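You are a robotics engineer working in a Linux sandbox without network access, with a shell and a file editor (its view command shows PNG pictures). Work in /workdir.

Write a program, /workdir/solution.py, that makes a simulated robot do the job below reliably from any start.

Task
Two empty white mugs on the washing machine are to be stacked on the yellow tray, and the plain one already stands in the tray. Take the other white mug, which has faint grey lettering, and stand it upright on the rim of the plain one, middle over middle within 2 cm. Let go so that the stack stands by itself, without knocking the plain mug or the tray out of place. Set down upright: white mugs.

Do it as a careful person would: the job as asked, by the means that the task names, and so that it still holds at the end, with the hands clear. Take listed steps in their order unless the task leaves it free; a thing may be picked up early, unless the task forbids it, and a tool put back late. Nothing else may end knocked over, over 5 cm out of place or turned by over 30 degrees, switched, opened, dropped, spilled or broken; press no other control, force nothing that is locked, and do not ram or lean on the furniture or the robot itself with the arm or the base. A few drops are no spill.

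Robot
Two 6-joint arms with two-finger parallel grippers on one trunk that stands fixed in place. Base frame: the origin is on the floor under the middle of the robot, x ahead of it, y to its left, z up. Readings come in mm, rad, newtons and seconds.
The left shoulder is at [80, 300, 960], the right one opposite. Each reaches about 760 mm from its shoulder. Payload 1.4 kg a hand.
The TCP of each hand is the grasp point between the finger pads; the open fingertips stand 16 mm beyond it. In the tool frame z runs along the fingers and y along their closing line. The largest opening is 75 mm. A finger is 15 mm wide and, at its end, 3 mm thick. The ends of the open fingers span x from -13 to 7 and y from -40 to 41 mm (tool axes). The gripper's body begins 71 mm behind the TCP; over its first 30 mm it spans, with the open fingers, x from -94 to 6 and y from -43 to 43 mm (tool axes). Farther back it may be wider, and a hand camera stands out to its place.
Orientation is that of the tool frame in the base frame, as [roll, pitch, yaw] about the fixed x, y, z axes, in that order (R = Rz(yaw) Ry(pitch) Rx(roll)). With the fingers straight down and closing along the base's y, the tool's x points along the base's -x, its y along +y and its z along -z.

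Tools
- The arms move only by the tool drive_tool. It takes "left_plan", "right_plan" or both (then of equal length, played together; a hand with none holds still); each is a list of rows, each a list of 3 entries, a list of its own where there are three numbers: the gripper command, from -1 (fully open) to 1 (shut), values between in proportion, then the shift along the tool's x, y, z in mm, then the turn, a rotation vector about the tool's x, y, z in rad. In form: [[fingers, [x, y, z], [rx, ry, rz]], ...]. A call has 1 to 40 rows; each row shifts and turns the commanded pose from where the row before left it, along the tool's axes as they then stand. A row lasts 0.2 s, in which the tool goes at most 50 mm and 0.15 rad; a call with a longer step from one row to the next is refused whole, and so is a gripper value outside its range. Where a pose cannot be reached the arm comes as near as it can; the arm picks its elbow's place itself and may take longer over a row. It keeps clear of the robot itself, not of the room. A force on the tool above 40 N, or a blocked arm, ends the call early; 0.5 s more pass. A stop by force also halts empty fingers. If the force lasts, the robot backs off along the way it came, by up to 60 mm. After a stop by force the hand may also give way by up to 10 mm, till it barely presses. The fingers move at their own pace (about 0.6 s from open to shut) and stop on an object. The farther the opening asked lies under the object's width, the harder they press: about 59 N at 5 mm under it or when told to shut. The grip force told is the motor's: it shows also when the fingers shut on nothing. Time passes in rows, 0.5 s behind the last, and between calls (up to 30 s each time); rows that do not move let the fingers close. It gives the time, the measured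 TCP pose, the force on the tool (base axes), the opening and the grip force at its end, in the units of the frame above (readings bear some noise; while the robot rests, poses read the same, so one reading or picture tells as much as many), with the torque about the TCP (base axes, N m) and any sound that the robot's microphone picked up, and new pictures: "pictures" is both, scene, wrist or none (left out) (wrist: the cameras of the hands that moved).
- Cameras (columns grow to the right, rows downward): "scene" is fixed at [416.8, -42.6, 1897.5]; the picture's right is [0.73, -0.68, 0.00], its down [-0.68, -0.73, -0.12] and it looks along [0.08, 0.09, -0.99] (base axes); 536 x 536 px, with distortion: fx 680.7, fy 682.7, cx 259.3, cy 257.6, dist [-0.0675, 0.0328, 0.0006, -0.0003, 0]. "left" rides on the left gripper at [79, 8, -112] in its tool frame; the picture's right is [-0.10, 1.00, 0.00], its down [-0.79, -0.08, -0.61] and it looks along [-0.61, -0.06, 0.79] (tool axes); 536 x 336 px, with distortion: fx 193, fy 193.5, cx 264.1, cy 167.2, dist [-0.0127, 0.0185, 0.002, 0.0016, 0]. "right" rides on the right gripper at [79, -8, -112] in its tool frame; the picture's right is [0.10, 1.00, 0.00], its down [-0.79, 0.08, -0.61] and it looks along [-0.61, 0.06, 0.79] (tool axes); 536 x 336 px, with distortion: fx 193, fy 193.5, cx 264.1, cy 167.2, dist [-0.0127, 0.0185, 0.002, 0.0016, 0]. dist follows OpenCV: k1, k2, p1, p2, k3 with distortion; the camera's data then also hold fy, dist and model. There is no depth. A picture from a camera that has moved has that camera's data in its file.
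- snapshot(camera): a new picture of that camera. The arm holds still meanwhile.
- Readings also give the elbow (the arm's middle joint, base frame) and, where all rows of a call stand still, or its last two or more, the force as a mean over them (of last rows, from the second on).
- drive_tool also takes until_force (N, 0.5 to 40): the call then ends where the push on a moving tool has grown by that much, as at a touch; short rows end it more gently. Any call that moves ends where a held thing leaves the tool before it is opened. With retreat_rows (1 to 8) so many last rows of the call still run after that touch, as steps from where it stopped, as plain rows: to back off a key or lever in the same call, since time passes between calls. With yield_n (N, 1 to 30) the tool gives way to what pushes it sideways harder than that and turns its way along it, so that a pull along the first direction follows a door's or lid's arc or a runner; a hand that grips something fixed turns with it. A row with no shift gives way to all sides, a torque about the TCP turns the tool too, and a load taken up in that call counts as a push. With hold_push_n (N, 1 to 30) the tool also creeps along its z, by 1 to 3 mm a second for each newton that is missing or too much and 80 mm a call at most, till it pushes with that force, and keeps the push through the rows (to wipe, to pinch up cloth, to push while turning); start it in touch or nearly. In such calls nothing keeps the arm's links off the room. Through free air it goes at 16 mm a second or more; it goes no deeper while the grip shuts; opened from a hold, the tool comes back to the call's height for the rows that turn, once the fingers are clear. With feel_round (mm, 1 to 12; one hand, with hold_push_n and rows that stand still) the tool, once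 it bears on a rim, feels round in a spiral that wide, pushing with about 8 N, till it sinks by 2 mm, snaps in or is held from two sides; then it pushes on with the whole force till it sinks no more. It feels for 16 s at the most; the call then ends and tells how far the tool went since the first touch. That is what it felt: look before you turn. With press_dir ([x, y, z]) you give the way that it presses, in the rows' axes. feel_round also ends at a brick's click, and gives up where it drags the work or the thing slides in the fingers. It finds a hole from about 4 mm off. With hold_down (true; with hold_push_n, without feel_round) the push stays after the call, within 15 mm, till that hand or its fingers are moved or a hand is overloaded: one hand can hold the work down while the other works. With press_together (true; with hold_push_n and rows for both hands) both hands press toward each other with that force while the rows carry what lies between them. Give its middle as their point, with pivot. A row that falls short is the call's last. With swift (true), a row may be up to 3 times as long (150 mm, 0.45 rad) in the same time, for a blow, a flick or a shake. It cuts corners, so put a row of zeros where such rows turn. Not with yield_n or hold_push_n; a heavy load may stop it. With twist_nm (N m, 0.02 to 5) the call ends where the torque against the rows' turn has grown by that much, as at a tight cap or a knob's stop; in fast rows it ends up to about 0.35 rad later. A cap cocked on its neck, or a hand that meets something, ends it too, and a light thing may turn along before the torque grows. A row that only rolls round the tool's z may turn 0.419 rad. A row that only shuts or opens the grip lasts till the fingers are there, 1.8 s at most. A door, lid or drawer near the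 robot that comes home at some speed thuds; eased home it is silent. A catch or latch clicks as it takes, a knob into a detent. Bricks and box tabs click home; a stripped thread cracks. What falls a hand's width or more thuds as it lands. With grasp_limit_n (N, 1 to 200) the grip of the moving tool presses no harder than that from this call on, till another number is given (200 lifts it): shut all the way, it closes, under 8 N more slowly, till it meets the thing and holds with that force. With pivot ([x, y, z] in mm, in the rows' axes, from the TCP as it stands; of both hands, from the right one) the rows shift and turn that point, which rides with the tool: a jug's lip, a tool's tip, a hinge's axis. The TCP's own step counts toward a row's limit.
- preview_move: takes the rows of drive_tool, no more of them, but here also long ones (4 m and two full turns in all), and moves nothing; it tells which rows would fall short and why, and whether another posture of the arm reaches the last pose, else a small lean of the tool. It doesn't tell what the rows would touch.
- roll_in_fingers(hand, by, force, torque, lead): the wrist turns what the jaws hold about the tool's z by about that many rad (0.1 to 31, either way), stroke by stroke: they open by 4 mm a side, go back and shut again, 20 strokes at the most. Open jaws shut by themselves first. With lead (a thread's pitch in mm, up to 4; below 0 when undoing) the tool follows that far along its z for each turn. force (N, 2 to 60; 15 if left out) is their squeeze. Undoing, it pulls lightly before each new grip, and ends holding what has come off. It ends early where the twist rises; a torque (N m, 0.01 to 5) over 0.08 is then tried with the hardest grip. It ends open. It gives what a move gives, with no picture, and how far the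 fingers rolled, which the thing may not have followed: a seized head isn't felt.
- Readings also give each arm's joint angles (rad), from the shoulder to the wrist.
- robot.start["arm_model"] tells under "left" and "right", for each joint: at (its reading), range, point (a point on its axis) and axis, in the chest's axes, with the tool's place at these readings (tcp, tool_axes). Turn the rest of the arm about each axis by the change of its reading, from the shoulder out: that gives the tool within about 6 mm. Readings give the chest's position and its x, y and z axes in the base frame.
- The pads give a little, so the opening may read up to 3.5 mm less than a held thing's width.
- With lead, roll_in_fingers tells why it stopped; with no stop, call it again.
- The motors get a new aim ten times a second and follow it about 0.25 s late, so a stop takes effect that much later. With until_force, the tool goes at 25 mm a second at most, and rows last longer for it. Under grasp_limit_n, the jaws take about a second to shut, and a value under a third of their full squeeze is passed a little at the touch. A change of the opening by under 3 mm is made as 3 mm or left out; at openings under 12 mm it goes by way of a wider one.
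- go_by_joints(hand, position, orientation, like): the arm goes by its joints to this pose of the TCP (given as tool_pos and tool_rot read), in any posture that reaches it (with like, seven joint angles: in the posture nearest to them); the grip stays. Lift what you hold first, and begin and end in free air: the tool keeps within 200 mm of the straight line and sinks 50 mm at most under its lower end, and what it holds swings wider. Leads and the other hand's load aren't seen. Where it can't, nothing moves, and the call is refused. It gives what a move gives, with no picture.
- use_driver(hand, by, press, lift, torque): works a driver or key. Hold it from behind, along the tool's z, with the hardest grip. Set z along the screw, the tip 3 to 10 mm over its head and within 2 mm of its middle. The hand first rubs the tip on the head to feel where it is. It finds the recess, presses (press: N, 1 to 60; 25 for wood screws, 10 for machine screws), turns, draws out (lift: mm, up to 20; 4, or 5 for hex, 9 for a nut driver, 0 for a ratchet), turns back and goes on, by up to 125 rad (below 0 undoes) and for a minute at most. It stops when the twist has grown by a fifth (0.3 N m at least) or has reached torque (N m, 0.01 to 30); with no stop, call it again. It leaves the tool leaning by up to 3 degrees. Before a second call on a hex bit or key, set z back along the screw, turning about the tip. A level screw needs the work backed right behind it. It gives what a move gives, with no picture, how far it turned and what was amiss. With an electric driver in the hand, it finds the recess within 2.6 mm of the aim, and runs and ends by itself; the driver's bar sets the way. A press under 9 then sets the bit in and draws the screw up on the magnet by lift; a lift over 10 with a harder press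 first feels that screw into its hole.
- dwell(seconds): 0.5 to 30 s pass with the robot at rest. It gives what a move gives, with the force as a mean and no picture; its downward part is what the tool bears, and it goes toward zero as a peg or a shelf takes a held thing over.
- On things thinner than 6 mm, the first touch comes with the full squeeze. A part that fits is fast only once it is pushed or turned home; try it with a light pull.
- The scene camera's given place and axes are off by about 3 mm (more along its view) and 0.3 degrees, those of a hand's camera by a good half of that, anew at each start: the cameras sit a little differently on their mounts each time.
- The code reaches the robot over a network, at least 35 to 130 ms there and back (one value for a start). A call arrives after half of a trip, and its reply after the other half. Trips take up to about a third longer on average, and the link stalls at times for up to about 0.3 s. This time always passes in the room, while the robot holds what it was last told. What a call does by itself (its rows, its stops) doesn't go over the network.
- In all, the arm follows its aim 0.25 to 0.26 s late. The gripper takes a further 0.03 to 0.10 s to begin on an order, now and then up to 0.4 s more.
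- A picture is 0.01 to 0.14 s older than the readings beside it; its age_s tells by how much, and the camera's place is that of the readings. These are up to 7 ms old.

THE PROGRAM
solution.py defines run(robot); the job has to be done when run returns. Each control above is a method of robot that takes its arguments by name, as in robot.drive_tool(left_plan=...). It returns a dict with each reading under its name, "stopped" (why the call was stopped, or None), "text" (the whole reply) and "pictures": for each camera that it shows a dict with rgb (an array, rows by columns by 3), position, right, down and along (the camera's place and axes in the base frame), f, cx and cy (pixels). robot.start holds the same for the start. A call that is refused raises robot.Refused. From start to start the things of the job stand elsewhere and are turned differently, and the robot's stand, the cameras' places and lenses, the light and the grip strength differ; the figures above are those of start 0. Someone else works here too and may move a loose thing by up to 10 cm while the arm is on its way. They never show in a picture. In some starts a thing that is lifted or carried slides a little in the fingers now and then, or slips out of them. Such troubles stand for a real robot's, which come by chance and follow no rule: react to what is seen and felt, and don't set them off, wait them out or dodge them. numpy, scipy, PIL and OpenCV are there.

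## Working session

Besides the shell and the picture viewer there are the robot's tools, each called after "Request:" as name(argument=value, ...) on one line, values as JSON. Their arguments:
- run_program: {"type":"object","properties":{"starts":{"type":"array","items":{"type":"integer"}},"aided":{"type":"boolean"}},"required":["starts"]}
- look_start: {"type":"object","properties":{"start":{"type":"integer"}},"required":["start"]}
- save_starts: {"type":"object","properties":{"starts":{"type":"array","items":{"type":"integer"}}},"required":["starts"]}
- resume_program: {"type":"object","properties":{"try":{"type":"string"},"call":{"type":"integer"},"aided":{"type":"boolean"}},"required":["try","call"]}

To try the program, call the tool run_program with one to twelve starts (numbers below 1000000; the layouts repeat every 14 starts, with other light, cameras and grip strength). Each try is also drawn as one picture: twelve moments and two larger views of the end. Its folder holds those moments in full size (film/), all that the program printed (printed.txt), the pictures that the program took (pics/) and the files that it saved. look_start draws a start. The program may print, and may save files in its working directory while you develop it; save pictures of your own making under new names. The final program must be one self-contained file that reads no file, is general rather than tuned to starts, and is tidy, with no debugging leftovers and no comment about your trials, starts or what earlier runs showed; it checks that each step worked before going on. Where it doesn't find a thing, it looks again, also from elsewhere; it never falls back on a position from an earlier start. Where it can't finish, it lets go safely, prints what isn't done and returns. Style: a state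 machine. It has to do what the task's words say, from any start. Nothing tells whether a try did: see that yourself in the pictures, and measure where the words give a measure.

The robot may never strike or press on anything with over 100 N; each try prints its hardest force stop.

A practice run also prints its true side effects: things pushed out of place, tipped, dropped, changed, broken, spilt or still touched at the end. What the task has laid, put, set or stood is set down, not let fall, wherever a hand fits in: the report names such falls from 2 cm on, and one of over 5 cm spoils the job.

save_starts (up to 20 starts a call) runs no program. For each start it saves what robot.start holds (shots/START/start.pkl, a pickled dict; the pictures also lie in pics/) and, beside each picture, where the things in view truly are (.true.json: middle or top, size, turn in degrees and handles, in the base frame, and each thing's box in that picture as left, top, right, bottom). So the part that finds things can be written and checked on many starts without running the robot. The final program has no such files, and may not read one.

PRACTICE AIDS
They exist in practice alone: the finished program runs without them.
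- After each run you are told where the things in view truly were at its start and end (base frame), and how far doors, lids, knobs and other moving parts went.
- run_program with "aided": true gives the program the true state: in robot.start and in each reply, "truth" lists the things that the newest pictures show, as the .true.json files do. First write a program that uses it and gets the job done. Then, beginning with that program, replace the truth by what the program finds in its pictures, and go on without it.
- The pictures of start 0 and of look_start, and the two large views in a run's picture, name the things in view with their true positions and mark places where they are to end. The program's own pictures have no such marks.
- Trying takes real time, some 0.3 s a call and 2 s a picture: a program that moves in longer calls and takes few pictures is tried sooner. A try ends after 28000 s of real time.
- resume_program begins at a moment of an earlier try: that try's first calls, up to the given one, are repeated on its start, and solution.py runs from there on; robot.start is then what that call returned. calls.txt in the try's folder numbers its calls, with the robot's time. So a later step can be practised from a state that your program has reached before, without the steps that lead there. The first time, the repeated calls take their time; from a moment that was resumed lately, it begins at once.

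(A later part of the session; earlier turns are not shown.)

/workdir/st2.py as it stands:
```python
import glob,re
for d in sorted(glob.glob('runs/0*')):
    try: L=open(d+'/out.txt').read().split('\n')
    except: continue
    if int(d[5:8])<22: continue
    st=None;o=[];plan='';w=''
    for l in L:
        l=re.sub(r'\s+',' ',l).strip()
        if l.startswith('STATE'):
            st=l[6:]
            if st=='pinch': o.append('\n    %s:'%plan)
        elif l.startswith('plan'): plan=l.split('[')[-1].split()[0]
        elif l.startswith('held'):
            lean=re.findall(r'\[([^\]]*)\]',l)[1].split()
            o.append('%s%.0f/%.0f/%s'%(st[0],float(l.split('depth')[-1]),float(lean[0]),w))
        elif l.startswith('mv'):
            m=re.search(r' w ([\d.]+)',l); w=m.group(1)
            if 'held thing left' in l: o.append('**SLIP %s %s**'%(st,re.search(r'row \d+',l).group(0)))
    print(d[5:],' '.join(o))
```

```bash
cd /workdir; cat p5_plan.py; cat p6_job.py
```

```text
# ---------------------------------------------------------------- planning

# side +1: the hand is left of the mug; pick and place are the hand's azimuths.
Grip = namedtuple("Grip", "arm side pitch pick place cost")
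PITCHES = np.array([56, 50, 46, 42, 39, 36, 33, 30]) * DEG
PINCH_CHORD = 39.0  # a finger that spans more of the round wall wedges the mug out
PINCH_OPENING = 44.0
CLEARANCE = 30.0
SPARE_PITCH = 7 * DEG  # reach kept in hand for righting a mug that has slid
STEEP_PITCH = 48 * DEG  # from here on the fingers lie deep on the wall


def pinch_pose(mug, azimuth, side, pitch, chord=PINCH_CHORD):
    """The tool's pose for pinching a mug's wall where the wall runs along azimuth."""
    ahead = 16 * np.cos(pitch) + 7.5 * np.sin(pitch)
    depth = np.clip((chord - ahead - 7 / np.sin(pitch)) * np.tan(pitch), 3.5, 20.0)
    behind = depth / np.tan(pitch) + 7 / np.sin(pitch)
    place = (0.5 * (behind - ahead) * heading(azimuth) - depth * UP
             + side * 0.5 * (MUG_RADIUS + MUG_BORE - 2) * heading(azimuth + np.pi / 2))
    return Pose(mug.rim, turn_between(UP, mug.axis)).then(Pose(place, slanted(azimuth, pitch)))


class Planner(namedtuple("Planner", "arms scene plain handle failed")):
    """Chooses the next move of a mug whose handle points along handle; failed lists the grips that went wrong."""

    def next_move(self, mug):
        """The goal and the grip for it (None if there is none).

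        The goal is the plain mug's rim, or a place on the worktop from which that is better reached.
        """
        stack = upright(self.plain.foot, STACK_Z)
        direct = self.best_grip(mug, stack, SPARE_PITCH)
        if direct and direct.pitch > STEEP_PITCH and not self.failures(direct.arm, direct.side):
            return stack, direct
        onward = [(self.best_grip(spot, stack, SPARE_PITCH), spot) for spot in self.free_spots(mug)]
        better = [(grip.cost, spot) for grip, spot in onward if grip and (not direct or grip.cost < direct.cost - 4)]
        for _, spot in sorted(better, key=lambda entry: entry[0]):
            grip = self.best_grip(mug, spot, 0)
            if grip and (not direct or grip.pitch >= direct.pitch):
                return spot, grip
        return stack, direct or self.best_grip(mug, stack, 0)

    def failures(self, arm, side):
        return sum(grip.arm is arm and grip.side == side for grip in self.failed)

    def best_grip(self, mug, goal, spare):
        """The best way to take the mug to goal with one hand, or None.

        Steep pinches hold best. Beyond that, the scene camera should see the mug at goal.
        """
        over_goal = upright(goal.foot, goal.foot[2] + CLEARANCE)
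        pixels = draw(self.scene, over_goal, outline(over_goal, self.scene.eye))[0]
        grips = []
        for arm, side, pitch in product(self.arms, (1, -1), PITCHES):
            picks = [(azimuth, skew) for azimuth, skew in self.azimuths(arm, mug, side, pitch, 0)
                     if abs(wrap(azimuth + side * np.pi / 2 - self.handle)) > 52 * DEG]
            places = self.azimuths(arm, goal, side, pitch, spare) if picks else []
            for place, place_skew in places:
                hand = arm.solids(pinch_pose(over_goal, place, side, pitch), 7)
                hidden = max(0.55 - self.scene.without(hand).shows(pixels).mean(), 0)
                for pick, pick_skew in picks:
                    cost = (0.08 * (pick_skew + place_skew) - pitch) / DEG + 60 * hidden + 2 * self.failures(arm, side)
                    grips.append(Grip(arm, side, pitch, pick, place, cost))
        return min(grips, key=lambda grip: grip.cost, default=None)

    def azimuths(self, arm, mug, side, pitch, spare):
        """The azimuths from which the arm reaches a mug clear of the plain one, each with its skew from the arm."""
        straight = azimuth_of(mug.foot - arm.base) + side * MUG_RADIUS / apart(mug.foot, arm.base)
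        for skew in np.array([0, -10, 10, -20, 20, -30, 30]) * DEG:
            pose = pinch_pose(mug, straight + skew, side, pitch)
            steeper = pinch_pose(mug, straight + skew, side, pitch + spare)
            parts = np.array([pose.place, pose.outward(arm.camera)])
            clear = (parts[:, 2] > STACK_Z + 40) | (apart(parts, self.plain.foot) > HANDLE_REACH + 20)
            if clear.all() and arm.slack(steeper.shifted((CLEARANCE + 5) * UP)) >= 12:
                yield straight + skew, abs(skew)

    def free_spots(self, mug):
        """Places on bare worktop to which the mug can go on a straight way toward the tray's middle or near side."""
        tone = tone_against(self.scene, mug)
        footprint = np.r_[(MUG_RADIUS + 26) * circle(24), (HANDLE_REACH + 12) * heading(self.handle) + 10 * circle(4)]
        for toward in (self.plain.foot, self.plain.foot - np.array([80.0, 0, 0])):
            for distance in np.arange(40, apart(mug.foot, toward), 20):
                spot = upright(mug.foot + distance * heading(azimuth_of(toward - mug.foot)), WORKTOP_Z)
                points = np.r_[spot.foot + footprint, spot.foot + footprint[:24] + (TRAY_EDGE_Z - WORKTOP_Z) * UP]
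                colours = self.scene.sample(tone, self.scene.project(points))
                if np.any(np.ptp(colours, axis=1) > 0.3 * colours.mean(axis=1) + 0.05):
                    break
                yield spot


# ----------------------------------------------------------------- the job

WORK_MIDDLE = np.array([520.0, 0.0, 0.0])
WIDEST_PINCH = 7.8  # a wider one lies too deep on the round wall
FIRM_PINCH = 5.5  # a narrower one has slid out toward the fingertips
WELL_STACKED = 15.0  # the largest offset that is left as it is
TRAY_BERTH = 230.0  # this far beside the plain mug, the other one is well clear of the tray's edge
MAX_SETBACKS = 8
MAX_SEARCHES = 3
SAG_OUT, SAG_DOWN, SAG_PITCH = 11.0, 21.0, 4 * DEG  # how the hand gives way under a mug


class Job:
    """The state machine: each state does one step, checks it and returns the next state.

    Mugs and goals are kept as the scene camera places them. The arm's readings differ from
    that by `bias` and `lean_fix`, which are measured anew wherever both are at hand.
    """

    def __init__(self, robot):
        self.robot = robot
        self.arms = [Arm(robot, "left"), Arm(robot, "right")]
        self.scene = None          # the view of the last survey
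        self.sighted = None        # the plain and the lettered mug, as far as that view shows them
        self.plain = None          # the mug in the tray
        self.lettered = None       # the mug to be moved, where it was last seen
        self.home = None           # where it last stood on the worktop
        self.handle = None
        self.goal = None
        self.grip = None
        self.chord = PINCH_CHORD
        self.failed = []           # the grips that went wrong with the mug where it stands now
        self.held = None           # the lettered mug in the tool's frame, while it is pinched
        self.bias = np.zeros(3)
        self.lean_fix = np.eye(3)
        self.plain_hidden = False  # the plain mug is in place but can't be seen under the held one
        self.reseats = 0
        self.moves = 0
        self.searches = 0
        self.setbacks = []

    def run(self):
        state = self.clear_view
        while state is not None:
            dbg("STATE", state.__name__)
            try:
                state = state()
            except Halted as reason:
                state = self.setback(f"the arm halted ({reason})")

    @property
    def arm(self):
        return self.grip.arm

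    @property
    def stacking(self):
        return self.goal.foot[2] == STACK_Z

    @property
    def holding(self):
        return self.held is not None and self.arm.opening == 0 and self.arm.width > 1

    def setback(self, trouble):
        """Note what went wrong and choose the state that makes a fresh try possible."""
        print("Setback:", trouble)
        dbg("SETBACK", trouble)
        self.setbacks.append(trouble)
        self.failed += [self.grip] if self.grip else []
        if len(self.setbacks) > MAX_SETBACKS + 2:
            return self.give_up
        if self.holding:
            return self.put_back
        return self.withdraw if self.grip else self.clear_view

    # Seeing.

    def look(self, camera):
        reply = self.robot.snapshot(camera=camera)
        dbg_pic(self, camera, reply)
        return View(reply["pictures"][camera])

    def look_from_above(self):
        solids = [solid + self.bias for arm in self.arms for solid in arm.solids(arm.pose, arm.width)]
        return self.look("scene").without(solids)

    def identify(self, view, mugs):
        """Tell the mug in the tray from the other one; either may be missing."""
        in_tray = [mug for mug in mugs if tray_round(view, mug) > 0.3]
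        if self.plain is None:
            plain = max(in_tray, key=lambda mug: tray_round(view, mug), default=None)
        else:
            plain = min(in_tray, key=lambda mug: apart(mug.foot, self.plain.foot), default=None)
        return plain, next((mug for mug in mugs if mug is not plain), None)

    def note_mugs(self, plain, lettered, handle):
        if self.failed and apart(lettered.foot, self.lettered.foot) > 25:
            self.failed = []
        guess = upright(plain.foot, TRAY_FLOOR_Z)
        fit = track(self.scene, guess, 6, (20, 20, 0.3), 0.002)
        self.plain = fit.mug if fit.match > FAIR_MATCH else guess
        self.lettered, self.handle = lettered, handle

    def see_standing(self, expected):
        """The standing mug as the working hand's camera and the arm's readings place it, or None."""
        view = self.look(self.arm.side)
        return track_near(view, [swung(view, expected, np.array(shift)) for shift in product((0, -46, 46), repeat=2)])

    def held_well(self):
        """Measure anew how the mug lies in the fingers, and whether it is still deep enough in them."""
        tool = self.arm.pose
        guesses = [self.held.carried(tool).turned(tool.place, turn(angle * DEG * tool.axes[:, 1]))
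                   for angle in (0, -9, 9, -18, 18)]
        mug = track_near(self.look(self.arm.side), guesses)
        if mug is None:
            return False
        self.held = mug.carried(self.arm.pose.inverse())
        self.lettered = self.held_in_scene()
        dbg("   held", slanted(0, self.grip.pitch) @ self.held.rim, np.degrees(slanted(0, self.grip.pitch) @ self.held.axis)[:2], "depth %.1f" % (self.held.rim @ self.held.axis))
        return self.held.rim @ self.held.axis > 0 and self.arm.width > 2

    def held_in_scene(self):
        mug = self.held.carried(self.arm.pose)
        return Mug(mug.foot + self.bias, self.lean_fix @ mug.axis)

    def see_held_from_above(self, scene, reach, lean):
        """Correct the arm's readings by where the scene camera sees the held mug."""
        expected = self.held_in_scene()
        fit = track(scene, expected, reach, (15, 15, 1), lean, (-lean, 0, lean))
        dbg_fit("above", fit, expected)
        if fit.match < GOOD_MATCH:
            return False
        self.lettered = fit.mug
        self.bias[:2] += (fit.mug.foot - expected.foot)[:2]
        self.lean_fix = turn_between(expected.axis, fit.mug.axis) @ self.lean_fix
        dbg("   off goal", fit.mug.foot - self.goal.foot, "bias", self.bias)
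        return True

    def see_plain_below(self, scene):
        """Fit the plain mug by what shows of it under the lettered one."""
        fit = track(scene.without([mug_solid(self.lettered, 3)]), self.plain, 6, (10, 10, 0.3), 0.002)
        dbg_fit("below", fit, self.plain)
        if fit.match < FAIR_MATCH:
            return False
        self.plain = fit.mug
        self.goal = upright(self.plain.foot, STACK_Z)
        return True

    # Moving with the mug.

    def pose_for(self, foot, azimuth):
        """The tool's pose that holds the mug with its foot at foot, as upright as reach allows."""
        slack = 6 if apart(foot, self.plain.foot) < MUG_RADIUS else 20
        axes = slanted(azimuth, self.grip.pitch)
        axes = turn_between(self.lean_fix @ axes @ self.held.axis, UP) @ axes
        for tilt in np.arange(16) * DEG:
            tilted = turn(-tilt * heading(azimuth + np.pi / 2)) @ axes
            pose = Pose(foot + MUG_RADIUS * tilt * UP - self.bias - tilted @ self.held.foot, tilted)
            if self.arm.slack(pose) >= slack:
                break
        return self.arm.within_reach(pose, slack)

    def in_front(self, place, z):
        """The place at height z, no farther back than the tray: tall things stand behind that."""
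        return np.array([min(place[0], self.plain.foot[0] + 15), place[1], z])

    def touch_down(self, seat):
        """Sink in small steps toward the pose seat till the mug bears on something; False if it doesn't.

        The mug bears when the tool has lost more way than the joints' friction can account for.
        At the height of seat less will do, if the tool stands still and the hand droops less than while it sank.
        """
        arm = self.arm
        step, friction = 3.0, 13.0
        lost, hanging = -friction, arm.droop - DEG
        for _ in range(int((arm.pose.place[2] - seat.place[2] + 70) / step)):
            height = arm.pose.place[2]
            arm.drive(arm.aim_for(Pose(np.r_[seat.place[:2], height], seat.axes)).shifted(-step * UP), pace=6)
            sunk, gap = height - arm.pose.place[2], arm.pose.place[2] - seat.place[2]
            lost += step - sunk
            if sunk > 0.7 * step:
                lost, hanging = 0.0, arm.droop
            dbg("   lost %.1f gap %.1f" % (lost, gap))
            relieved = gap < 2 and sunk < 0.3 * step and arm.droop < hanging - 1.2 * DEG
            if lost > (9 if relieved else 19):
                return True
            if gap < -30:
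                break
        return False

    def take_up(self, azimuth):
        """Raise the mug straight off what it bears on."""
        self.arm.move(self.pose_for(self.held_in_scene().foot + 55 * UP, azimuth), pace=8)

    def back_off(self):
        """Open the fingers if they pinch anything, and draw them up and back from the mug."""
        arm = self.arm
        self.held = None
        if 1 < arm.width < PINCH_OPENING - 4:
            arm.set_opening(PINCH_OPENING)
        rise = min(self.lettered.rim[2] - self.bias[2] + 62 - arm.pose.place[2], 85)
        if rise > 0 and apart(arm.pose.place, arm.rest.place) > 50:
            azimuth, pitch = azimuth_of(arm.pose.axes[:, 2]), np.arcsin(-arm.pose.axes[2, 2])
            out = arm.pose.shifted(0.65 * rise * UP - 10 * heading(azimuth))
            clear = Pose(arm.pose.place + rise * UP - 50 * heading(azimuth), slanted(azimuth, min(pitch, 42 * DEG)))
            arm.move(arm.within_reach(out), arm.within_reach(clear), pace=15)

    # States.

    def clear_view(self):
        for arm in self.arms:
            arm.move(arm.pose.shifted(max(arm.rest.place[2] - 50 - arm.pose.place[2], 0) * UP), arm.rest, pace=40)
        return self.survey

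    def survey(self):
        """Find the mugs from above: side by side, or stacked."""
        self.bias, self.lean_fix = np.zeros(3), np.eye(3)
        scene = self.scene = self.look_from_above()
        plain, lettered = self.sighted = self.identify(scene, find_standing(scene, WORKTOP_Z, WORK_MIDDLE, 420))
        dbg("   survey", plain and plain.foot, lettered and lettered.foot)
        if plain and lettered:
            self.note_mugs(plain, lettered, handle_direction(scene, lettered))
            return self.plan
        on_top = find_standing(scene, STACK_Z, self.plain.foot, 130) if self.moves else []
        if on_top:
            self.lettered = on_top[0]
            return self.inspect
        return self.look_around

    def look_around(self):
        """Look with the hands' cameras for what the survey missed; what it did show tells how far they are off."""
        for arm in self.arms:
            arm.move(arm.lookout.shifted(-25 * self.searches * UP), pace=40)
            view = self.look(arm.side).without(arm.solids(arm.pose, arm.width)[:1])
            arm.move(arm.rest, pace=40)
            mugs = find_standing(view, WORKTOP_Z + 10, WORK_MIDDLE, 300, 20, 0.08, CLEAR_MATCH)
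            nearby = self.identify(view, [mug for mug in mugs if abs(mug.foot[2] - WORKTOP_Z) < 55])
            dbg("   around", [mug and mug.foot for mug in nearby], [mug.foot for mug in mugs])
            pairs = list(zip(self.sighted, nearby))
            error = next((near.foot - above.foot for above, near in pairs
                          if above and near and apart(near.foot, above.foot) < 60), 0.0)
            plain, lettered = (above or (near and upright(near.foot - error, WORKTOP_Z)) for above, near in pairs)
            if plain and lettered and apart(plain.foot, lettered.foot) > 2 * MUG_RADIUS:
                seen = (self.scene, lettered) if self.sighted[1] else (view, nearby[1])
                self.note_mugs(plain, lettered, handle_direction(*seen))
                return self.plan
        self.searches += 1
        following = self.setback("the two mugs were not both found standing upright")
        return following if self.searches < MAX_SEARCHES else self.give_up

    def inspect(self):
        """Measure the stack."""
        top = refine(self.scene, self.lettered, self.lettered, (20, 20, 0.3), 0.05)
        under = self.scene.without([mug_solid(top.mug, 3)])
        below = track(under, upright(top.mug.foot, TRAY_FLOOR_Z), 28, (30, 30, 0.3), 0.002)
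        dbg_fit("top", top, self.lettered)
        dbg_fit("below", below, self.plain)
        if below.match > GOOD_MATCH:
            self.plain = below.mug
        offset = apart(top.mug.foot, self.plain.foot)
        if offset <= WELL_STACKED and top.mug.tilt < 4 * DEG:
            print(f"Done: the mug stands on the plain one, {offset:.0f} mm from its middle.")
            dbg("DONE", offset)
            return None
        self.setbacks.append(f"the mug stands {offset:.0f} mm off the plain one's middle, "
                             f"tilted by {top.mug.tilt / DEG:.0f} degrees")
        print("Setback:", self.setbacks[-1])
        self.lettered = top.mug
        self.handle = handle_direction(self.scene, top.mug)
        return self.plan

    def plan(self):
        if len(self.setbacks) > MAX_SETBACKS or self.moves > MAX_SETBACKS:
            return self.give_up
        if self.home is None or (self.lettered.foot[2] < TRAY_EDGE_Z and tray_round(self.scene, self.lettered) < 0.3):
            self.home = self.lettered
        planner = Planner(self.arms, self.scene, self.plain, self.handle, self.failed)
        self.goal, self.grip = planner.next_move(self.lettered)
        self.chord = PINCH_CHORD
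        if self.grip is None:
            return self.setback("no hand reaches both mugs")
        dbg("   plan", "handle %.0f" % np.degrees(self.handle), self.goal.foot, self.arm.side, self.grip.side, np.degrees(self.grip[2:5]))
        return self.approach

    def approach(self):
        """Bring the open hand to where its camera sees the mug from close by."""
        arm, grip = self.arm, self.grip
        pinch = pinch_pose(self.lettered, grip.pick, grip.side, grip.pitch)
        viewpoint = arm.within_reach(pinch.shifted(82 * UP - 48 * heading(grip.pick)))
        arm.opening = PINCH_OPENING
        arm.move(arm.pose.shifted(25 * UP), arm.within_reach(viewpoint.shifted(35 * UP)), viewpoint, pace=40)
        mug = self.see_standing(self.lettered)
        if mug is None or apart(mug.foot, self.lettered.foot) > 32 + 150 * mug.tilt:
            return self.setback("the hand's camera did not find the mug where it had been seen")
        self.relate(mug)
        return self.straddle

    def relate(self, mug):
        """Take the difference between the scene camera and the arm from the standing mug as the hand sees it."""
        self.bias = self.lettered.foot - mug.foot
        self.lean_fix = turn_between(mug.axis, self.lettered.axis)

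    def straddle(self):
        """Lower one finger inside the mug's wall and one outside it, looking on the way."""
        arm, grip = self.arm, self.grip
        mug = Mug(self.lettered.foot - self.bias, self.lean_fix.T @ self.lettered.axis)
        for height, tolerance in ((48, 0), (12, 0), (0, 2.5), (0, 3), (0, 4)):
            pose = pinch_pose(mug, grip.pick, grip.side, grip.pitch, self.chord)
            pose = pose.shifted(height * (mug.axis - 0.25 * heading(grip.pick)))
            arm.move(pose, pace=6 + 0.3 * height)
            arm.settle(pose, 4 if height else 1.5)
            before, mug = mug, self.see_standing(mug)
            if mug is None or apart(mug.foot, before.foot) > 15:
                return self.setback("the mug was lost from its place as the fingers came down")
            miss = arm.pose.place - pinch_pose(mug, grip.pick, grip.side, grip.pitch, self.chord).place
            dbg("   straddle miss", miss)
            if abs(miss @ mug.axis) < tolerance and np.linalg.norm(miss) < 2 * tolerance:
                self.relate(mug)
                dbg("   bias", self.bias, np.degrees(mug.axis[:2]))
                self.held = mug.carried(arm.pose.inverse())
                return self.pinch
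        return self.setback("the fingers did not come to lie about the mug's wall")

    def pinch(self):
        """Shut the fingers on the wall; if they lie too deep, try again higher up."""
        arm = self.arm
        arm.set_opening(0.0)
        if arm.width > WIDEST_PINCH and self.chord > PINCH_CHORD - 6:
            self.chord -= min(2.5 * (arm.width - WIDEST_PINCH) + 3, 6)
            dbg("   REPINCH", arm.width, self.chord)
            self.held = None
            arm.set_opening(PINCH_OPENING)
            return self.straddle
        if arm.width > 11 or not self.held_well():
            self.back_off()
            return self.setback("the fingers did not close well on the mug's wall")
        return self.lift

    def lift(self):
        """Take up the mug's weight, against the arm's sag, and raise it: away from the tray, if that is close."""
        arm = self.arm
        self.moves += 1
        self.plain_hidden, self.reseats = False, 0
        aside = np.zeros(3)
        if apart(self.lettered.foot, self.home.foot) < MUG_RADIUS:
            beside = self.home.foot[1] - self.plain.foot[1]
            aside[1] = np.sign(beside) * np.clip(TRAY_BERTH - abs(beside), 0, 55)
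            self.home = upright(self.home.foot + aside, WORKTOP_Z)
        outward = heading(azimuth_of(arm.aim.place - arm.base))
        loaded = Pose(arm.aim.place + SAG_OUT * outward + SAG_DOWN * UP,
                      turn(SAG_PITCH * np.cross(outward, UP)) @ arm.aim.axes)
        arm.drive(arm.within_reach(loaded, 3), arm.within_reach(loaded.shifted(12 * UP), 3),
                  arm.within_reach(loaded.shifted(55 * UP - 8 * outward + aside), 6), pace=12.5)
        if not self.held_well():
            return self.setback("the mug slid too far in the fingers as it was lifted")
        return self.carry

    def carry(self):
        """Rise to the height of travel and bring the mug over its goal."""
        arm, grip = self.arm, self.grip
        here = self.held_in_scene().foot
        height = max(here[2], self.goal.foot[2] + CLEARANCE + 4)
        if height > here[2] + 10:
            arm.move(self.pose_for(upright(here, height).foot, grip.pick),
                     self.pose_for(self.in_front(here, height), grip.pick), pace=20)
            if not self.held_well():
                return self.setback("the mug slid too far in the fingers as it was raised")
        arm.move(self.pose_for(upright(self.goal.foot, height).foot, grip.place), pace=25)
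        return self.align

    def align(self):
        """Hold the mug upright just over its goal, as the scene camera sees both."""
        for attempt in range(6):
            held_well = self.held_well()
            scene = self.look_from_above()
            seen = held_well and self.see_held_from_above(scene, 12 if attempt else 32, 0.06)
            if self.stacking:
                if not seen:
                    return self.setback("the mug was not seen to lie well in the fingers")
                if not self.see_plain_below(scene) and not self.plain_hidden:
                    return self.find_plain
            offset = apart(self.lettered.foot, self.goal.foot)
            close = offset < 6 and self.lettered.tilt < (2 + attempt) * DEG if self.stacking else offset < 12
            if not seen or (attempt and close):
                return self.lower
            self.arm.move(self.pose_for(self.goal.foot + 22 * UP, self.grip.place), pace=12)
        return self.setback("the mug could not be held over the plain one") if self.stacking else self.lower

    def find_plain(self):
        """Take the mug aside and look for the plain one anew."""
        grip = self.grip
        aside = 95 * grip.side * heading(grip.place + np.pi / 2) - 55 * heading(grip.place)
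        self.arm.move(self.pose_for(self.goal.foot + (CLEARANCE + 8) * UP, grip.place),
                      self.pose_for(self.goal.foot + (CLEARANCE + 8) * UP + aside, grip.place), pace=25)
        scene = self.look_from_above().without([mug_solid(self.held_in_scene(), 8)])
        plain = self.identify(scene, find_standing(scene, TRAY_FLOOR_Z, self.plain.foot, 180))[0]
        if plain is None or not self.held_well():
            return self.setback("the plain mug is no longer where it was seen")
        self.plain, self.goal, self.plain_hidden = plain, upright(plain.foot, STACK_Z), True
        return self.carry

    def lower(self):
        """Set the mug down by touch; on the plain mug, see that it sits over the middle."""
        if not self.touch_down(self.pose_for(self.goal.foot, self.grip.place)):
            return self.setback("the mug met nothing where it was to be set down")
        if not self.stacking:
            return self.release
        firm = self.held_well() and self.arm.width > FIRM_PINCH
        gap = self.held_in_scene().foot[2] - STACK_Z
        dbg("   contact gap %.1f" % gap)
        if abs(gap) < 16:
            self.bias[2] -= gap
            scene = self.look_from_above()
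            if self.see_held_from_above(scene, 12, 0.015):
                self.see_plain_below(scene)
                if apart(self.lettered.foot, self.goal.foot) < (10 if firm else WELL_STACKED):
                    return self.release
        self.reseats += 1
        if self.reseats > 3:
            return self.setback("the mug could not be seated on the plain one's middle")
        self.take_up(self.grip.place)
        return self.align

    def release(self):
        self.arm.set_opening(PINCH_OPENING)
        if self.arm.width < PINCH_OPENING - 8:
            return self.setback("the fingers did not open")
        self.lettered = self.goal
        return self.withdraw

    def put_back(self):
        """Take the mug to where it last stood on the worktop, to be gripped anew."""
        arm, grip, home = self.arm, self.grip, self.home.foot
        here = self.held_in_scene().foot
        low = WORKTOP_Z + CLEARANCE + 10
        height = max(here[2], STACK_Z + CLEARANCE + 15 if self.stacking else low)
        self.goal, self.grip = upright(home, WORKTOP_Z), grip._replace(place=grip.pick)
        if apart(here, home) < MUG_RADIUS:
            arm.move(self.pose_for(upright(home, min(here[2], low)).foot, grip.pick), pace=20)
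            return self.lower
        arm.move(self.pose_for(upright(here, height).foot, azimuth_of(arm.pose.axes[:, 2])), pace=12)
        way = self.in_front(home, height), upright(home, height).foot, upright(home, low).foot
        arm.move(*[self.pose_for(foot, grip.pick) for foot in way], pace=20)
        return self.align

    def withdraw(self):
        self.back_off()
        self.arm.opening = PINCH_OPENING
        self.arm.move(self.arm.rest, pace=35)
        return self.survey

    def give_up(self):
        try:
            if self.holding:
                self.touch_down(self.arm.pose.shifted((WORKTOP_Z - self.held_in_scene().foot[2]) * UP))
                self.lettered = self.held_in_scene()
            if self.grip:
                self.back_off()
                self.arm.move(self.arm.rest, pace=35)
        except Halted as reason:
            print(f"The arm halted on its way clear ({reason}).")
        print("Not done: the lettered mug does not stand on the middle of the plain one.",
              f"Last setback: {self.setbacks[-1]}." if self.setbacks else "")
        return None


def run(robot):
    Job(robot).run()
```

```bash
cd /workdir; sed -n '150,260p' runs/029_start82/out.txt; python3 st2.py | sed -n '/^029/,$p'
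```

```text
   around [array([493.7, 130.3, 853.9]), None] [array([493.7, 130.3, 853.9])]
   mv r 107.9 [ 320.4 -228.  1117.7] lag [-3.7  1.7  4.1] [ 0.3 -0.1  0.5] F [ 0.6 -1.2  0.7] w 75.0 slack 99  
   pic 19 right  plain [500 130 854] yaw 0 tilt 0
   mv r 109.9 [ 308.6 -326.2 1007.9] lag [-1.8 -1.8  1.2] [0.2 0.2 0.1] F [ 0.3 -0.9  2.4] w 75.0 slack 157  
   around [array([470.8, 129.1, 853.2]), array([ 629.5, -115.1,  863.6])] [array([470.8, 129.1, 853.2]), array([ 629.5, -115.1,  863.6])]
STATE plan
   plan handle 156 [499.5 126.  951. ] right 1 [33.  10.6 47.9]
STATE approach
   mv r 113.8 [ 608.3  -94.3 1027.6] lag [-2.6  3.1 -3. ] [-0.   0.3  0.2] F [ 2.1 -0.1  2. ] w 43.9 slack 63  
   pic 20 right  plain [500 130 854] yaw 0 tilt 0
   fit hand [ 668.2 -114.9  855.3] d [10.4  3.   5.3] lean [-1.9  0.9] match 0.29 seen 0.71
SETBACK the hand's camera did not find the mug where it had been seen
STATE withdraw
   mv r 118.5 [ 315.7 -327.2  999.3] lag [-7.8 -0.2  2.7] [0.5 0.3 0.2] F [2.5 1.5 1.4] w 43.9 slack 161  
STATE survey
   pic 21 scene  plain [500 130 854] yaw 0 tilt 0
   survey [499.  126.2 850. ] None
STATE look_around
   mv l 121.3 [ 319.7  230.  1115.8] lag [-1.3 -3.4  2.7] [ 0.  -0.1 -0.6] F [-0.9 -0.2 -2.2] w 43.6 slack 101  
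   pic 22 left  plain [500 130 854] yaw 0 tilt 0
   mv l 123.5 [ 309.6  325.8 1009.6] lag [-0.3  0.7 -1.9] [0.2 0.4 0.6] F [ 0.1 -0.8  1. ] w 43.6 slack 157  
   around [array([494. , 129. , 853.7]), None] [array([494. , 129. , 853.7])]
   mv r 125.9 [ 317.5 -226.7 1117.4] lag [-4.9  0.7  5.3] [ 0.5 -0.2  0.7] F [-2.  -0.2 -4.6] w 43.9 slack 99  
   pic 23 right  plain [500 130 854] yaw 0 tilt 0
   mv r 127.9 [ 307.1 -326.7 1009.9] lag [-1.5 -2.2  0.4] [ 0.1  0.4 -0.5] F [0.5 0.5 1.8] w 43.9 slack 157  
   around [array([477.7, 143.1, 839.6]), None] [array([477.7, 143.1, 839.6])]
SETBACK the two mugs were not both found standing upright
STATE withdraw
   mv r 129.4 [ 309.7 -330.5 1004.4] lag [-1.2 -1.7  1. ] [ 0.1  0.4 -0.4] F [-0.   0.9  1.4] w 43.9 slack 157  
STATE survey
   pic 24 scene  plain [500 130 854] yaw 0 tilt 0
   survey [499.  126.2 850. ] None
STATE look_around
   mv l 132.2 [ 320.2  226.5 1089. ] lag [ 0.  -0.8  4.1] [-0.1 -0.5 -0.4] F [ 0.4  0.1 -3.3] w 43.6 slack 124  
   pic 25 left  plain [500 130 854] yaw 0 tilt 0
   mv l 134.2 [ 310.7  328.8 1010.3] lag [-0.4  0.5 -1.2] [0.4 0.4 0.5] F [-2.5 -0.3 -0.6] w 43.6 slack 156  
   around [array([492.3, 132.2, 857.7]), None] [array([492.3, 132.2, 857.7])]
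   mv r 136.8 [ 322.2 -226.5 1089.1] lag [-2.8  0.3  6.9] [ 0.6 -0.8  0.6] F [-0.2 -0.7 -1. ] w 43.9 slack 121  
   pic 26 right  plain [500 130 854] yaw 0 tilt 0
   mv r 138.8 [ 310.  -326.9 1011.3] lag [-2.4 -2.7  0.6] [ 0.3  0.4 -0.4] F [-2.4  1.7  0. ] w 43.9 slack 156  
   around [array([482.1, 150.8, 834.6]), array([ 635.7, -113.1,  858.9])] [array([482.1, 150.8, 834.6]), array([ 635.7, -113.1,  858.9])]
STATE plan
   plan handle -93 [499.5 125.9 951. ] right 1 [33.  19.1 47.9]
STATE approach
   mv r 142.6 [ 598.3 -124.2 1025.8] lag [-1.5  3.9 -1.8] [0.3 0.3 0.3] F [ 0.7 -0.8  2.7] w 43.9 slack 81  
   pic 27 right  plain [500 130 854] yaw 0 tilt 0
   fit hand [ 655.2 -187.5  824.1] d [  2.6 -49.8 -25.9] lean [8.3 1.8] match 0.31 seen 0.60
SETBACK the hand's camera did not find the mug where it had been seen
STATE withdraw
   mv r 146.9 [ 315.3 -324.1 1001.9] lag [-6.  -2.4  1.3] [0.6 0.2 0.2] F [2.4 1.9 2.5] w 43.9 slack 160  
STATE survey
   pic 28 scene  plain [500 130 854] yaw 0 tilt 0
   survey [499.  126.2 850. ] None
STATE look_around
   mv l 150.0 [ 320.7  227.9 1087.9] lag [-0.2 -2.5  5.9] [ 0.1 -0.9 -0.5] F [ 0.9  0.2 -2.9] w 43.6 slack 123  
   pic 29 left  plain [500 130 854] yaw 0 tilt 0
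   mv l 152.0 [ 310.3  326.3 1012.3] lag [-0.   1.2 -1.4] [0.2 0.4 0.4] F [ 0.9 -1.1  2.1] w 43.6 slack 156  
   around [array([491.5, 132. , 858.5]), None] [array([491.5, 132. , 858.5])]
   mv r 154.5 [ 319.3 -231.2 1090.1] lag [-3.6  3.3  6.2] [ 0.7 -0.9  0.9] F [-0.5 -0.5 -1.8] w 43.9 slack 123  
   pic 30 right  plain [500 130 854] yaw 0 tilt 0
   mv r 156.5 [ 308.9 -324.3 1009.3] lag [-1.8 -2.2  1.9] [ 0.1  0.  -0.4] F [1.9 1.1 1.2] w 43.9 slack 158  
   around [array([473.6, 133.4, 850.5]), array([ 635.1, -113. ,  860. ])] [array([473.6, 133.4, 850.5]), array([ 635.1, -113. ,  860. ])]
STATE plan
   plan handle -93 [499.5 126.  951. ] right 1 [33.  20.4 47.9]
STATE approach
   mv r 160.6 [ 606.2 -106.5 1029.2] lag [-1.7  3.2 -3.9] [0.2 0.4 0.3] F [ 2.6 -0.5  2.5] w 43.9 slack 70  
   pic 31 right  plain [500 130 854] yaw 0 tilt 0
   fit hand [ 653.7 -116.4  857.8] d [-6.8  3.8  7.8] lean [1.1 0.4] match 0.28 seen 0.69
SETBACK the hand's camera did not find the mug where it had been seen
STATE withdraw
   mv r 165.0 [ 314.  -326.8  999.1] lag [-5.2 -0.4  2. ] [0.6 0.1 0.1] F [-0.1  0.8  0. ] w 43.9 slack 161  
STATE survey
   pic 32 scene  plain [500 130 854] yaw 0 tilt 0
   survey [499.  126.1 850. ] None
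STATE look_around
   mv l 168.0 [ 321.8  228.  1090.5] lag [-0.9 -2.1  3.1] [-0.  -0.3 -0.6] F [ 1.   0.9 -1. ] w 43.6 slack 123  
   pic 33 left  plain [500 130 854] yaw 0 tilt 0
   mv l 170.0 [ 310.3  326.2 1010.4] lag [-0.6  1.7 -2.3] [0.2 0.4 0.7] F [ 0.3 -0.1  0.7] w 43.6 slack 157  
   around [array([490.2, 132.6, 860.9]), None] [array([490.2, 132.6, 860.9])]
   mv r 172.6 [ 320.7 -228.  1089.9] lag [-5.   2.6  7.1] [ 0.6 -0.7  0.5] F [-0.2 -0.4 -2.5] w 43.9 slack 123  
   pic 34 right  plain [500 130 854] yaw 0 tilt 0
   mv r 174.7 [ 307.7 -324.5 1011.3] lag [-2.  -2.5  0.8] [ 0.3  0.4 -0.4] F [-1.4  1.2  0.7] w 43.9 slack 157  
   around [array([474.3, 133.4, 850.1]), None] [array([474.3, 133.4, 850.1])]
SETBACK the two mugs were not both found standing upright
STATE withdraw
   mv r 176.3 [ 309.3 -329.3 1004.4] lag [-1.1 -3.1  1.4] [ 0.   0.1 -0.2] F [-0.3  0.7  1.4] w 43.9 slack 157  
STATE survey
   pic 35 scene  plain [500 130 854] yaw 0 tilt 0
   survey [499.  126.2 850. ] None
STATE look_around
   mv l 179.3 [ 318.4  229.5 1061.8] lag [ 2.2 -2.2  5.9] [-0.1 -1.1 -0.4] F [-0.4  0.3 -2. ] w 43.6 slack 147  
   pic 36 left  plain [500 130 854] yaw 0 tilt 0
   mv l 181.3 [ 314.3  327.9 1011.5] lag [-1.7  0.4 -0.6] [0.3 0.9 0.5] F [ 1.8 -1.2  2.5] w 43.6 slack 155  
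   around [array([491.1, 133.6, 860.2]), None] [array([491.1, 133.6, 860.2])]
   mv r 183.9 [ 322.  -229.8 1064.9] lag [-1.6  2.   6.5] [ 0.5 -1.4  0.5] F [ 0.5 -0.7 -1.3] w 43.9 slack 144  
   pic 37 right  plain [500 130 854] yaw 0 tilt 0
   mv r 186.0 [ 315.5 -326.9 1013.1] lag [-6.6 -1.6 -1.6] [ 0.   1.2 -0.7] F [-0.9  0.7  2.2] w 43.9 slack 158  
   around [array([478.2, 138.1, 845.2]), array([ 632.8, -115. ,  858.4])] [array([478.2, 138.1, 845.2]), array([ 632.8, -115. ,  858.4])]
STATE plan
   plan handle 165 [499.5 125.9 951. ] right -1 [33.  12.5 20.3]
STATE approach
   mv r 190.0 [ 612.4 -176.4 1025.1] lag [-1.7  0.6 -3.4] [-0.1  0.5  0. ] F [ 0.4 -0.9  2. ] w 43.9 slack 79  
   pic 38 right  plain [500 130 854] yaw 0 tilt 0
   fit hand [ 653.3 -124.   858.4] d [-0.3  2.8  8.4] lean [-0.8 -0.6] match 0.30 seen 0.76
SETBACK the hand's camera did not find the mug where it had been seen
STATE withdraw
   mv r 194.6 [ 315.8 -328.6 1000.1] lag [-7.2 -1.4  1.5] [0.5 0.4 0.2] F [-0.2  1.7 -1.8] w 43.9 slack 160  
STATE survey
   pic 39 scene  plain [500 130 854] yaw 0 tilt 0
   survey [499.  126.2 850. ] None
STATE look_around
029_start110 
    56.: p22/0/6.2 **SLIP lift row 7** 
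    56.: p19/0/5.3 l19/-1/5.3 c19/0/5.3 a19/-1/5.3 a19/-1/5.3 l18/-1/4.8
029_start17 
    42.: 
    42.: p11/-1/7.2 l10/-1/7.2 c10/0/7.2 a11/-1/7.2 a11/-1/7.2 l10/-1/7.2
029_start79 
    50.: p16/-1/7.0 **SLIP lift row 9** 
    50.: p17/-2/6.4 **SLIP lift row 9** 
    50.: p19/0/6.7 l18/0/6.7 c18/0/6.7 a18/0/6.7 a18/0/6.7 l19/0/6.7
029_start82 
    50.: p19/-1/7.0 l-6/4/1.8 
    50.: p16/-1/6.5 l2/-2/5.1 **SLIP carry row 6**
029_start87 
    39.: p8/-1/6.4 l8/-1/6.4 c8/-0/6.4 a8/-2/6.4 a8/-2/6.4 a8/-1/6.4 l9/-2/6.4
029_start92 
    39.: 
    39.: p10/-0/6.4 l8/-2/6.4 c8/-2/6.4 a7/-0/6.4 a7/-0/6.4 l7/0/6.4
029_start93 
    50.: p17/-0/7.0 l16/-1/7.0 c17/-1/7.0 a17/-1/7.0 a17/-2/7.0 l18/-2/6.9
029_start96 
    50.: p16/-1/6.2 l16/-2/6.2 **SLIP carry row 4** 
    50.: p16/-2/6.5 l16/-2/6.2 c16/-4/6.2 a17/-5/6.2 a17/-5/6.2 l17/-4/6.2
```

View /workdir/runs/029_start82/film.png

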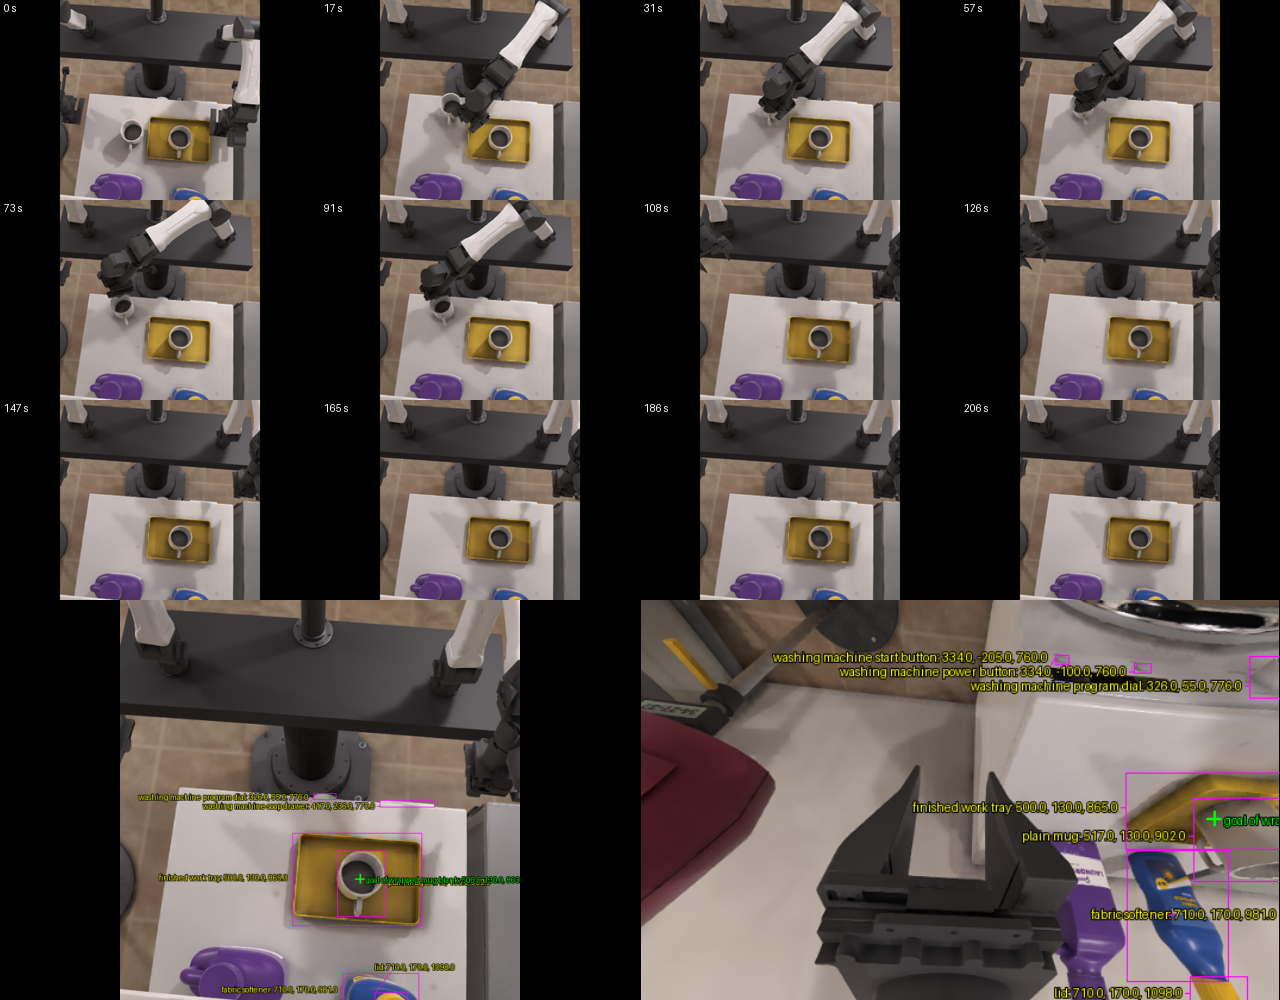

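```bash
cd /workdir; cat p1_head.py p4_arm.py; cat st2.py
```

```text
"""Stack the lettered white mug on the plain one that stands in the yellow tray.

A mug is wider than the jaws open, so it is pinched by its wall, with the hand
slanted as steeply as the arm's reach allows. Mugs are found by fitting their
outline to the pictures. Lengths are in mm, angles in rad, places in the base frame.
"""
import re
from collections import namedtuple
from itertools import product

import cv2
import numpy as np
from scipy.spatial.transform import Rotation

UP = np.array([0.0, 0.0, 1.0])
DEG = np.pi / 180

# The things of the job.
WORKTOP_Z = 850.0
TRAY_FLOOR_Z = 854.0
TRAY_EDGE_Z = 880.0
MUG_HEIGHT = 97.0
MUG_RADIUS = 40.3
MUG_BORE = 36.0
MUG_FLOOR = 7.0
HANDLE_REACH = 74.0
STACK_Z = TRAY_FLOOR_Z + MUG_HEIGHT


# ---------------------------------------------------------------- geometry

def unit(v):
    return v / np.linalg.norm(v, axis=-1, keepdims=True)


def turn(rotvec):
    return Rotation.from_rotvec(rotvec).as_matrix()


def rotvec(matrix):
    return Rotation.from_matrix(matrix).as_rotvec()


def turn_between(a, b):
    """The smallest rotation that takes direction a to direction b."""
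    a, b = unit(a), unit(b)
    normal = np.cross(a, b)
    sine = np.linalg.norm(normal)
    return turn(normal * np.arctan2(sine, a @ b) / max(sine, 1e-12))


def heading(azimuth):
    return np.array([np.cos(azimuth), np.sin(azimuth), 0.0])


def circle(count):
    return np.array([heading(2 * np.pi * i / count) for i in range(count)])


def box(x, y, z):
    return np.array(list(product(x, y, z)), float)


def azimuth_of(v):
    return np.arctan2(v[1], v[0])


def wrap(angle):
    return (angle + np.pi) % (2 * np.pi) - np.pi


def apart(a, b):
    """Level distance between places."""
    return np.linalg.norm((np.asarray(a) - b)[..., :2], axis=-1)


class Pose(namedtuple("Pose", "place axes")):
    """A frame: its origin, and its axes as columns."""

    def shifted(self, by):
        return Pose(self.place + by, self.axes)

    def outward(self, points):
        return points @ self.axes.T + self.place

    def then(self, other):
        return Pose(self.outward(other.place), self.axes @ other.axes)

    def inverse(self):
        return Pose(-self.axes.T @ self.place, self.axes.T)


class Mug(namedtuple("Mug", "foot axis")):
    """A mug's pose: the middle of its underside, and its axis."""

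    @property
    def rim(self):
        return self.foot + MUG_HEIGHT * self.axis

    @property
    def tilt(self):
        return np.arccos(np.clip(self.axis[2], -1, 1))

    def carried(self, pose):
        return Mug(pose.outward(self.foot), pose.axes @ self.axis)

    def turned(self, pivot, rotation):
        return self.carried(Pose(pivot - rotation @ pivot, rotation))

    def cross_axes(self):
        first = unit(np.cross(self.axis, np.eye(3)[np.argmin(np.abs(self.axis))]))
        return np.array([first, np.cross(self.axis, first)])

    def nudged(self, shift, lean):
        return Mug(self.foot + shift, unit(self.axis + lean))


def upright(place, z):
    return Mug(np.array([place[0], place[1], z], float), UP)



# -------------------------------------------------------------------- arms

class Halted(Exception):
    """A move ended early or was refused."""


def slanted(azimuth, pitch):
    """Tool axes that point along azimuth, pitch below level, and close on a level line."""
    along = np.cos(pitch) * heading(azimuth) - np.sin(pitch) * UP
    closing = heading(azimuth + np.pi / 2)
    return np.c_[np.cross(closing, along), closing, along]


class Arm:
    """One arm. Its joints are soft, so the aim that it is sent differs from the pose that it reads."""

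    MAX_OPENING = 75.0

    def __init__(self, robot, side):
        self.robot, self.side = robot, side
        self.read(robot.start)
        self.aim = self.pose
        self.opening = self.MAX_OPENING

        model = robot.start["arm_model"][side]
        chest = np.array(robot.start["chest position"], float)
        base, shoulder, _, elbow, wrist, _, roll = np.array(model["point"], float) + chest
        tool = Pose(np.array(model["tcp"], float) + chest, np.array(model["tool_axes"], float).T)
        self.base = np.array([base[0], base[1], shoulder[2]])
        self.shoulder_out = apart(shoulder, base)
        self.upper, self.fore = np.linalg.norm(elbow - shoulder), np.linalg.norm(wrist - elbow)
        self.knuckle = tool.inverse().outward(np.array(model["point"][5]) + chest)
        self.knuckle[:2] = tool.inverse().outward(roll)[:2]
        self.wrist_link = np.linalg.norm(tool.outward(self.knuckle) - wrist)
        self.camera = tool.inverse().outward(np.array(robot.start["pictures"][side]["position"], float))
        self.rest = Pose(self.base + np.array([250.0, 0.1 * self.base[1], 45.0]), slanted(0.0, 75 * DEG))
        self.lookout = Pose(self.base + np.array([260.0, -0.25 * self.base[1], 160.0]),
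                            slanted(-np.sign(self.base[1]) * 40 * DEG, 55 * DEG))

    def read(self, reply):
        axes = Rotation.from_euler("xyz", reply[self.side + "_tool_rot"]).as_matrix()
        self.pose = Pose(np.array(reply[self.side + "_tool_pos"], float), axes)
        self.width = reply[self.side + "_grip_width"]

    @property
    def droop(self):
        """By how much the hand points lower than it is aimed: this grows with its load."""
        return rotvec(self.pose.axes @ self.aim.axes.T) @ heading(azimuth_of(self.pose.place - self.base) + np.pi / 2)

    def joints(self, pose):
        """Where the shoulder, wrist and knuckle lie with the tool at pose."""
        knuckle = pose.outward(self.knuckle)
        out = heading(azimuth_of(knuckle - self.base))
        along = pose.axes[:, 2]
        link = unit((along @ out) * out + along[2] * UP)
        return self.base + self.shoulder_out * out, knuckle - self.wrist_link * link, knuckle

    def slack(self, pose):
        """How far the arm is from being stretched straight at pose."""
        shoulder, wrist, _ = self.joints(pose)
        return self.upper + self.fore - np.linalg.norm(wrist - shoulder)

    def within_reach(self, pose, slack=12.0):
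        """The pose, drawn level toward the shoulder as far as reach demands."""
        inward = -heading(azimuth_of(pose.place - self.base))
        for _ in range(100):
            if self.slack(pose) >= slack:
                break
            pose = pose.shifted(3 * inward)
        return pose

    def solids(self, pose, width):
        """Convex bodies that enclose the fingers, the hand and the arm with the tool at pose."""
        half = width / 2
        ball = box((-1, 1), (-1, 1), (-1, 1))
        tool = [np.r_[box((-14, 9), (-half - 8, half + 8), (20,)), box((-55, 9), (-half - 34, half + 34), (-62,))],
                box((-96, 10), (-50, 50), (-60, -105)),
                box((-85, 0), (-42, 42), (-100, -205)),
                np.r_[self.camera + 20 * ball, self.knuckle + 20 * ball]]
        shoulder, wrist, knuckle = self.joints(pose)
        span = np.linalg.norm(wrist - shoulder)
        line = (wrist - shoulder) / span
        foot = min((self.upper ** 2 - self.fore ** 2 + span ** 2) / (2 * span), self.upper)
        elbow = shoulder + foot * line + np.sqrt(self.upper ** 2 - foot ** 2) * unit(UP - line[2] * line)
        limbs = [np.r_[a + 31 * ball, b + 31 * ball] for a, b in ((knuckle, wrist), (wrist, elbow))]
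        return [pose.outward(solid) for solid in tool] + limbs

    def drive(self, *aims, pace=30.0, pause=1):
        """Send the aim through these poses, pace mm a row at most."""
        fingers = 1 - 2 * self.opening / self.MAX_OPENING
        rows, here = [], self.aim
        for aim in aims:
            shift, twist = aim.place - here.place, rotvec(here.axes.T @ aim.axes)
            count = int(np.ceil(max(np.linalg.norm(shift) / pace, np.linalg.norm(twist) / (0.0035 * pace), 1)))
            for i in range(count):
                axes = here.axes @ turn(twist * i / count)
                rows.append([fingers, (axes.T @ shift / count).tolist(), (twist / count).tolist()])
            here = aim
        rows += [[fingers, [0, 0, 0], [0, 0, 0]]] * pause
        for first in range(0, len(rows), 40):
            try:
                reply = self.robot.drive_tool(**{self.side + "_plan": rows[first:first + 40]})
            except self.robot.Refused as refusal:
                raise Halted(str(refusal)) from refusal
            self.read(reply)
            dbg_move(self, reply, here)
            short = [float(length) for length in re.findall(r"short by ([\d.]+) mm", reply["text"])]
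            if reply["stopped"] or short:
                self.aim = self.pose
                harmless = self.hangs_under(here, reply["stopped"]) if reply["stopped"] else max(short) < 8
                if harmless and first + 40 >= len(rows):
                    return
                raise Halted(reply["stopped"] or "out of reach")
        self.aim = here

    def hangs_under(self, aim, stop):
        """Whether the tool merely sags below aim, which the robot has taken for a blocked arm."""
        return "blocked" in stop and apart(aim.place, self.pose.place) < 25 and 40 < (aim.place - self.pose.place)[2] < 75

    def aim_for(self, pose):
        """The aim that brings the tool to pose if it trails the aim as it does now."""
        swing = turn(wrap(azimuth_of(pose.place - self.base) - azimuth_of(self.pose.place - self.base)) * UP)
        lag = swing @ self.aim.axes @ self.pose.axes.T @ swing.T
        return self.within_reach(Pose(pose.place + swing @ (self.aim.place - self.pose.place), lag @ pose.axes), 3.0)

    def move(self, *poses, pace=30.0):
        self.drive(*[self.aim_for(pose) for pose in poses], pace=pace)

    def settle(self, pose, tolerance):
        """Work the tool through the joints' friction till it reads close to pose, in height above all."""
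        for _ in range(10):
            if apart(self.pose.place, pose.place) < 2 * tolerance and abs(self.pose.place[2] - pose.place[2]) < tolerance:
                return
            self.move(pose, pace=5)

    def set_opening(self, opening):
        self.opening = opening
        self.drive(pause=4)
import glob,re
for d in sorted(glob.glob('runs/0*')):
    try: L=open(d+'/out.txt').read().split('\n')
    except: continue
    if int(d[5:8])<22: continue
    st=None;o=[];plan='';w=''
    for l in L:
        l=re.sub(r'\s+',' ',l).strip()
        if l.startswith('STATE'):
            st=l[6:]
            if st=='pinch': o.append('\n    %s:'%plan)
        elif l.startswith('plan'): plan=l.split('[')[-1].split()[0]
        elif l.startswith('held'):
            lean=re.findall(r'\[([^\]]*)\]',l)[1].split()
            o.append('%s%.0f/%.0f/%s'%(st[0],float(l.split('depth')[-1]),float(lean[0]),w))
        elif l.startswith('mv'):
            m=re.search(r' w ([\d.]+)',l); w=m.group(1)
            if 'held thing left' in l: o.append('**SLIP %s %s**'%(st,re.search(r'row \d+',l).group(0)))
    print(d[5:],' '.join(o))
```

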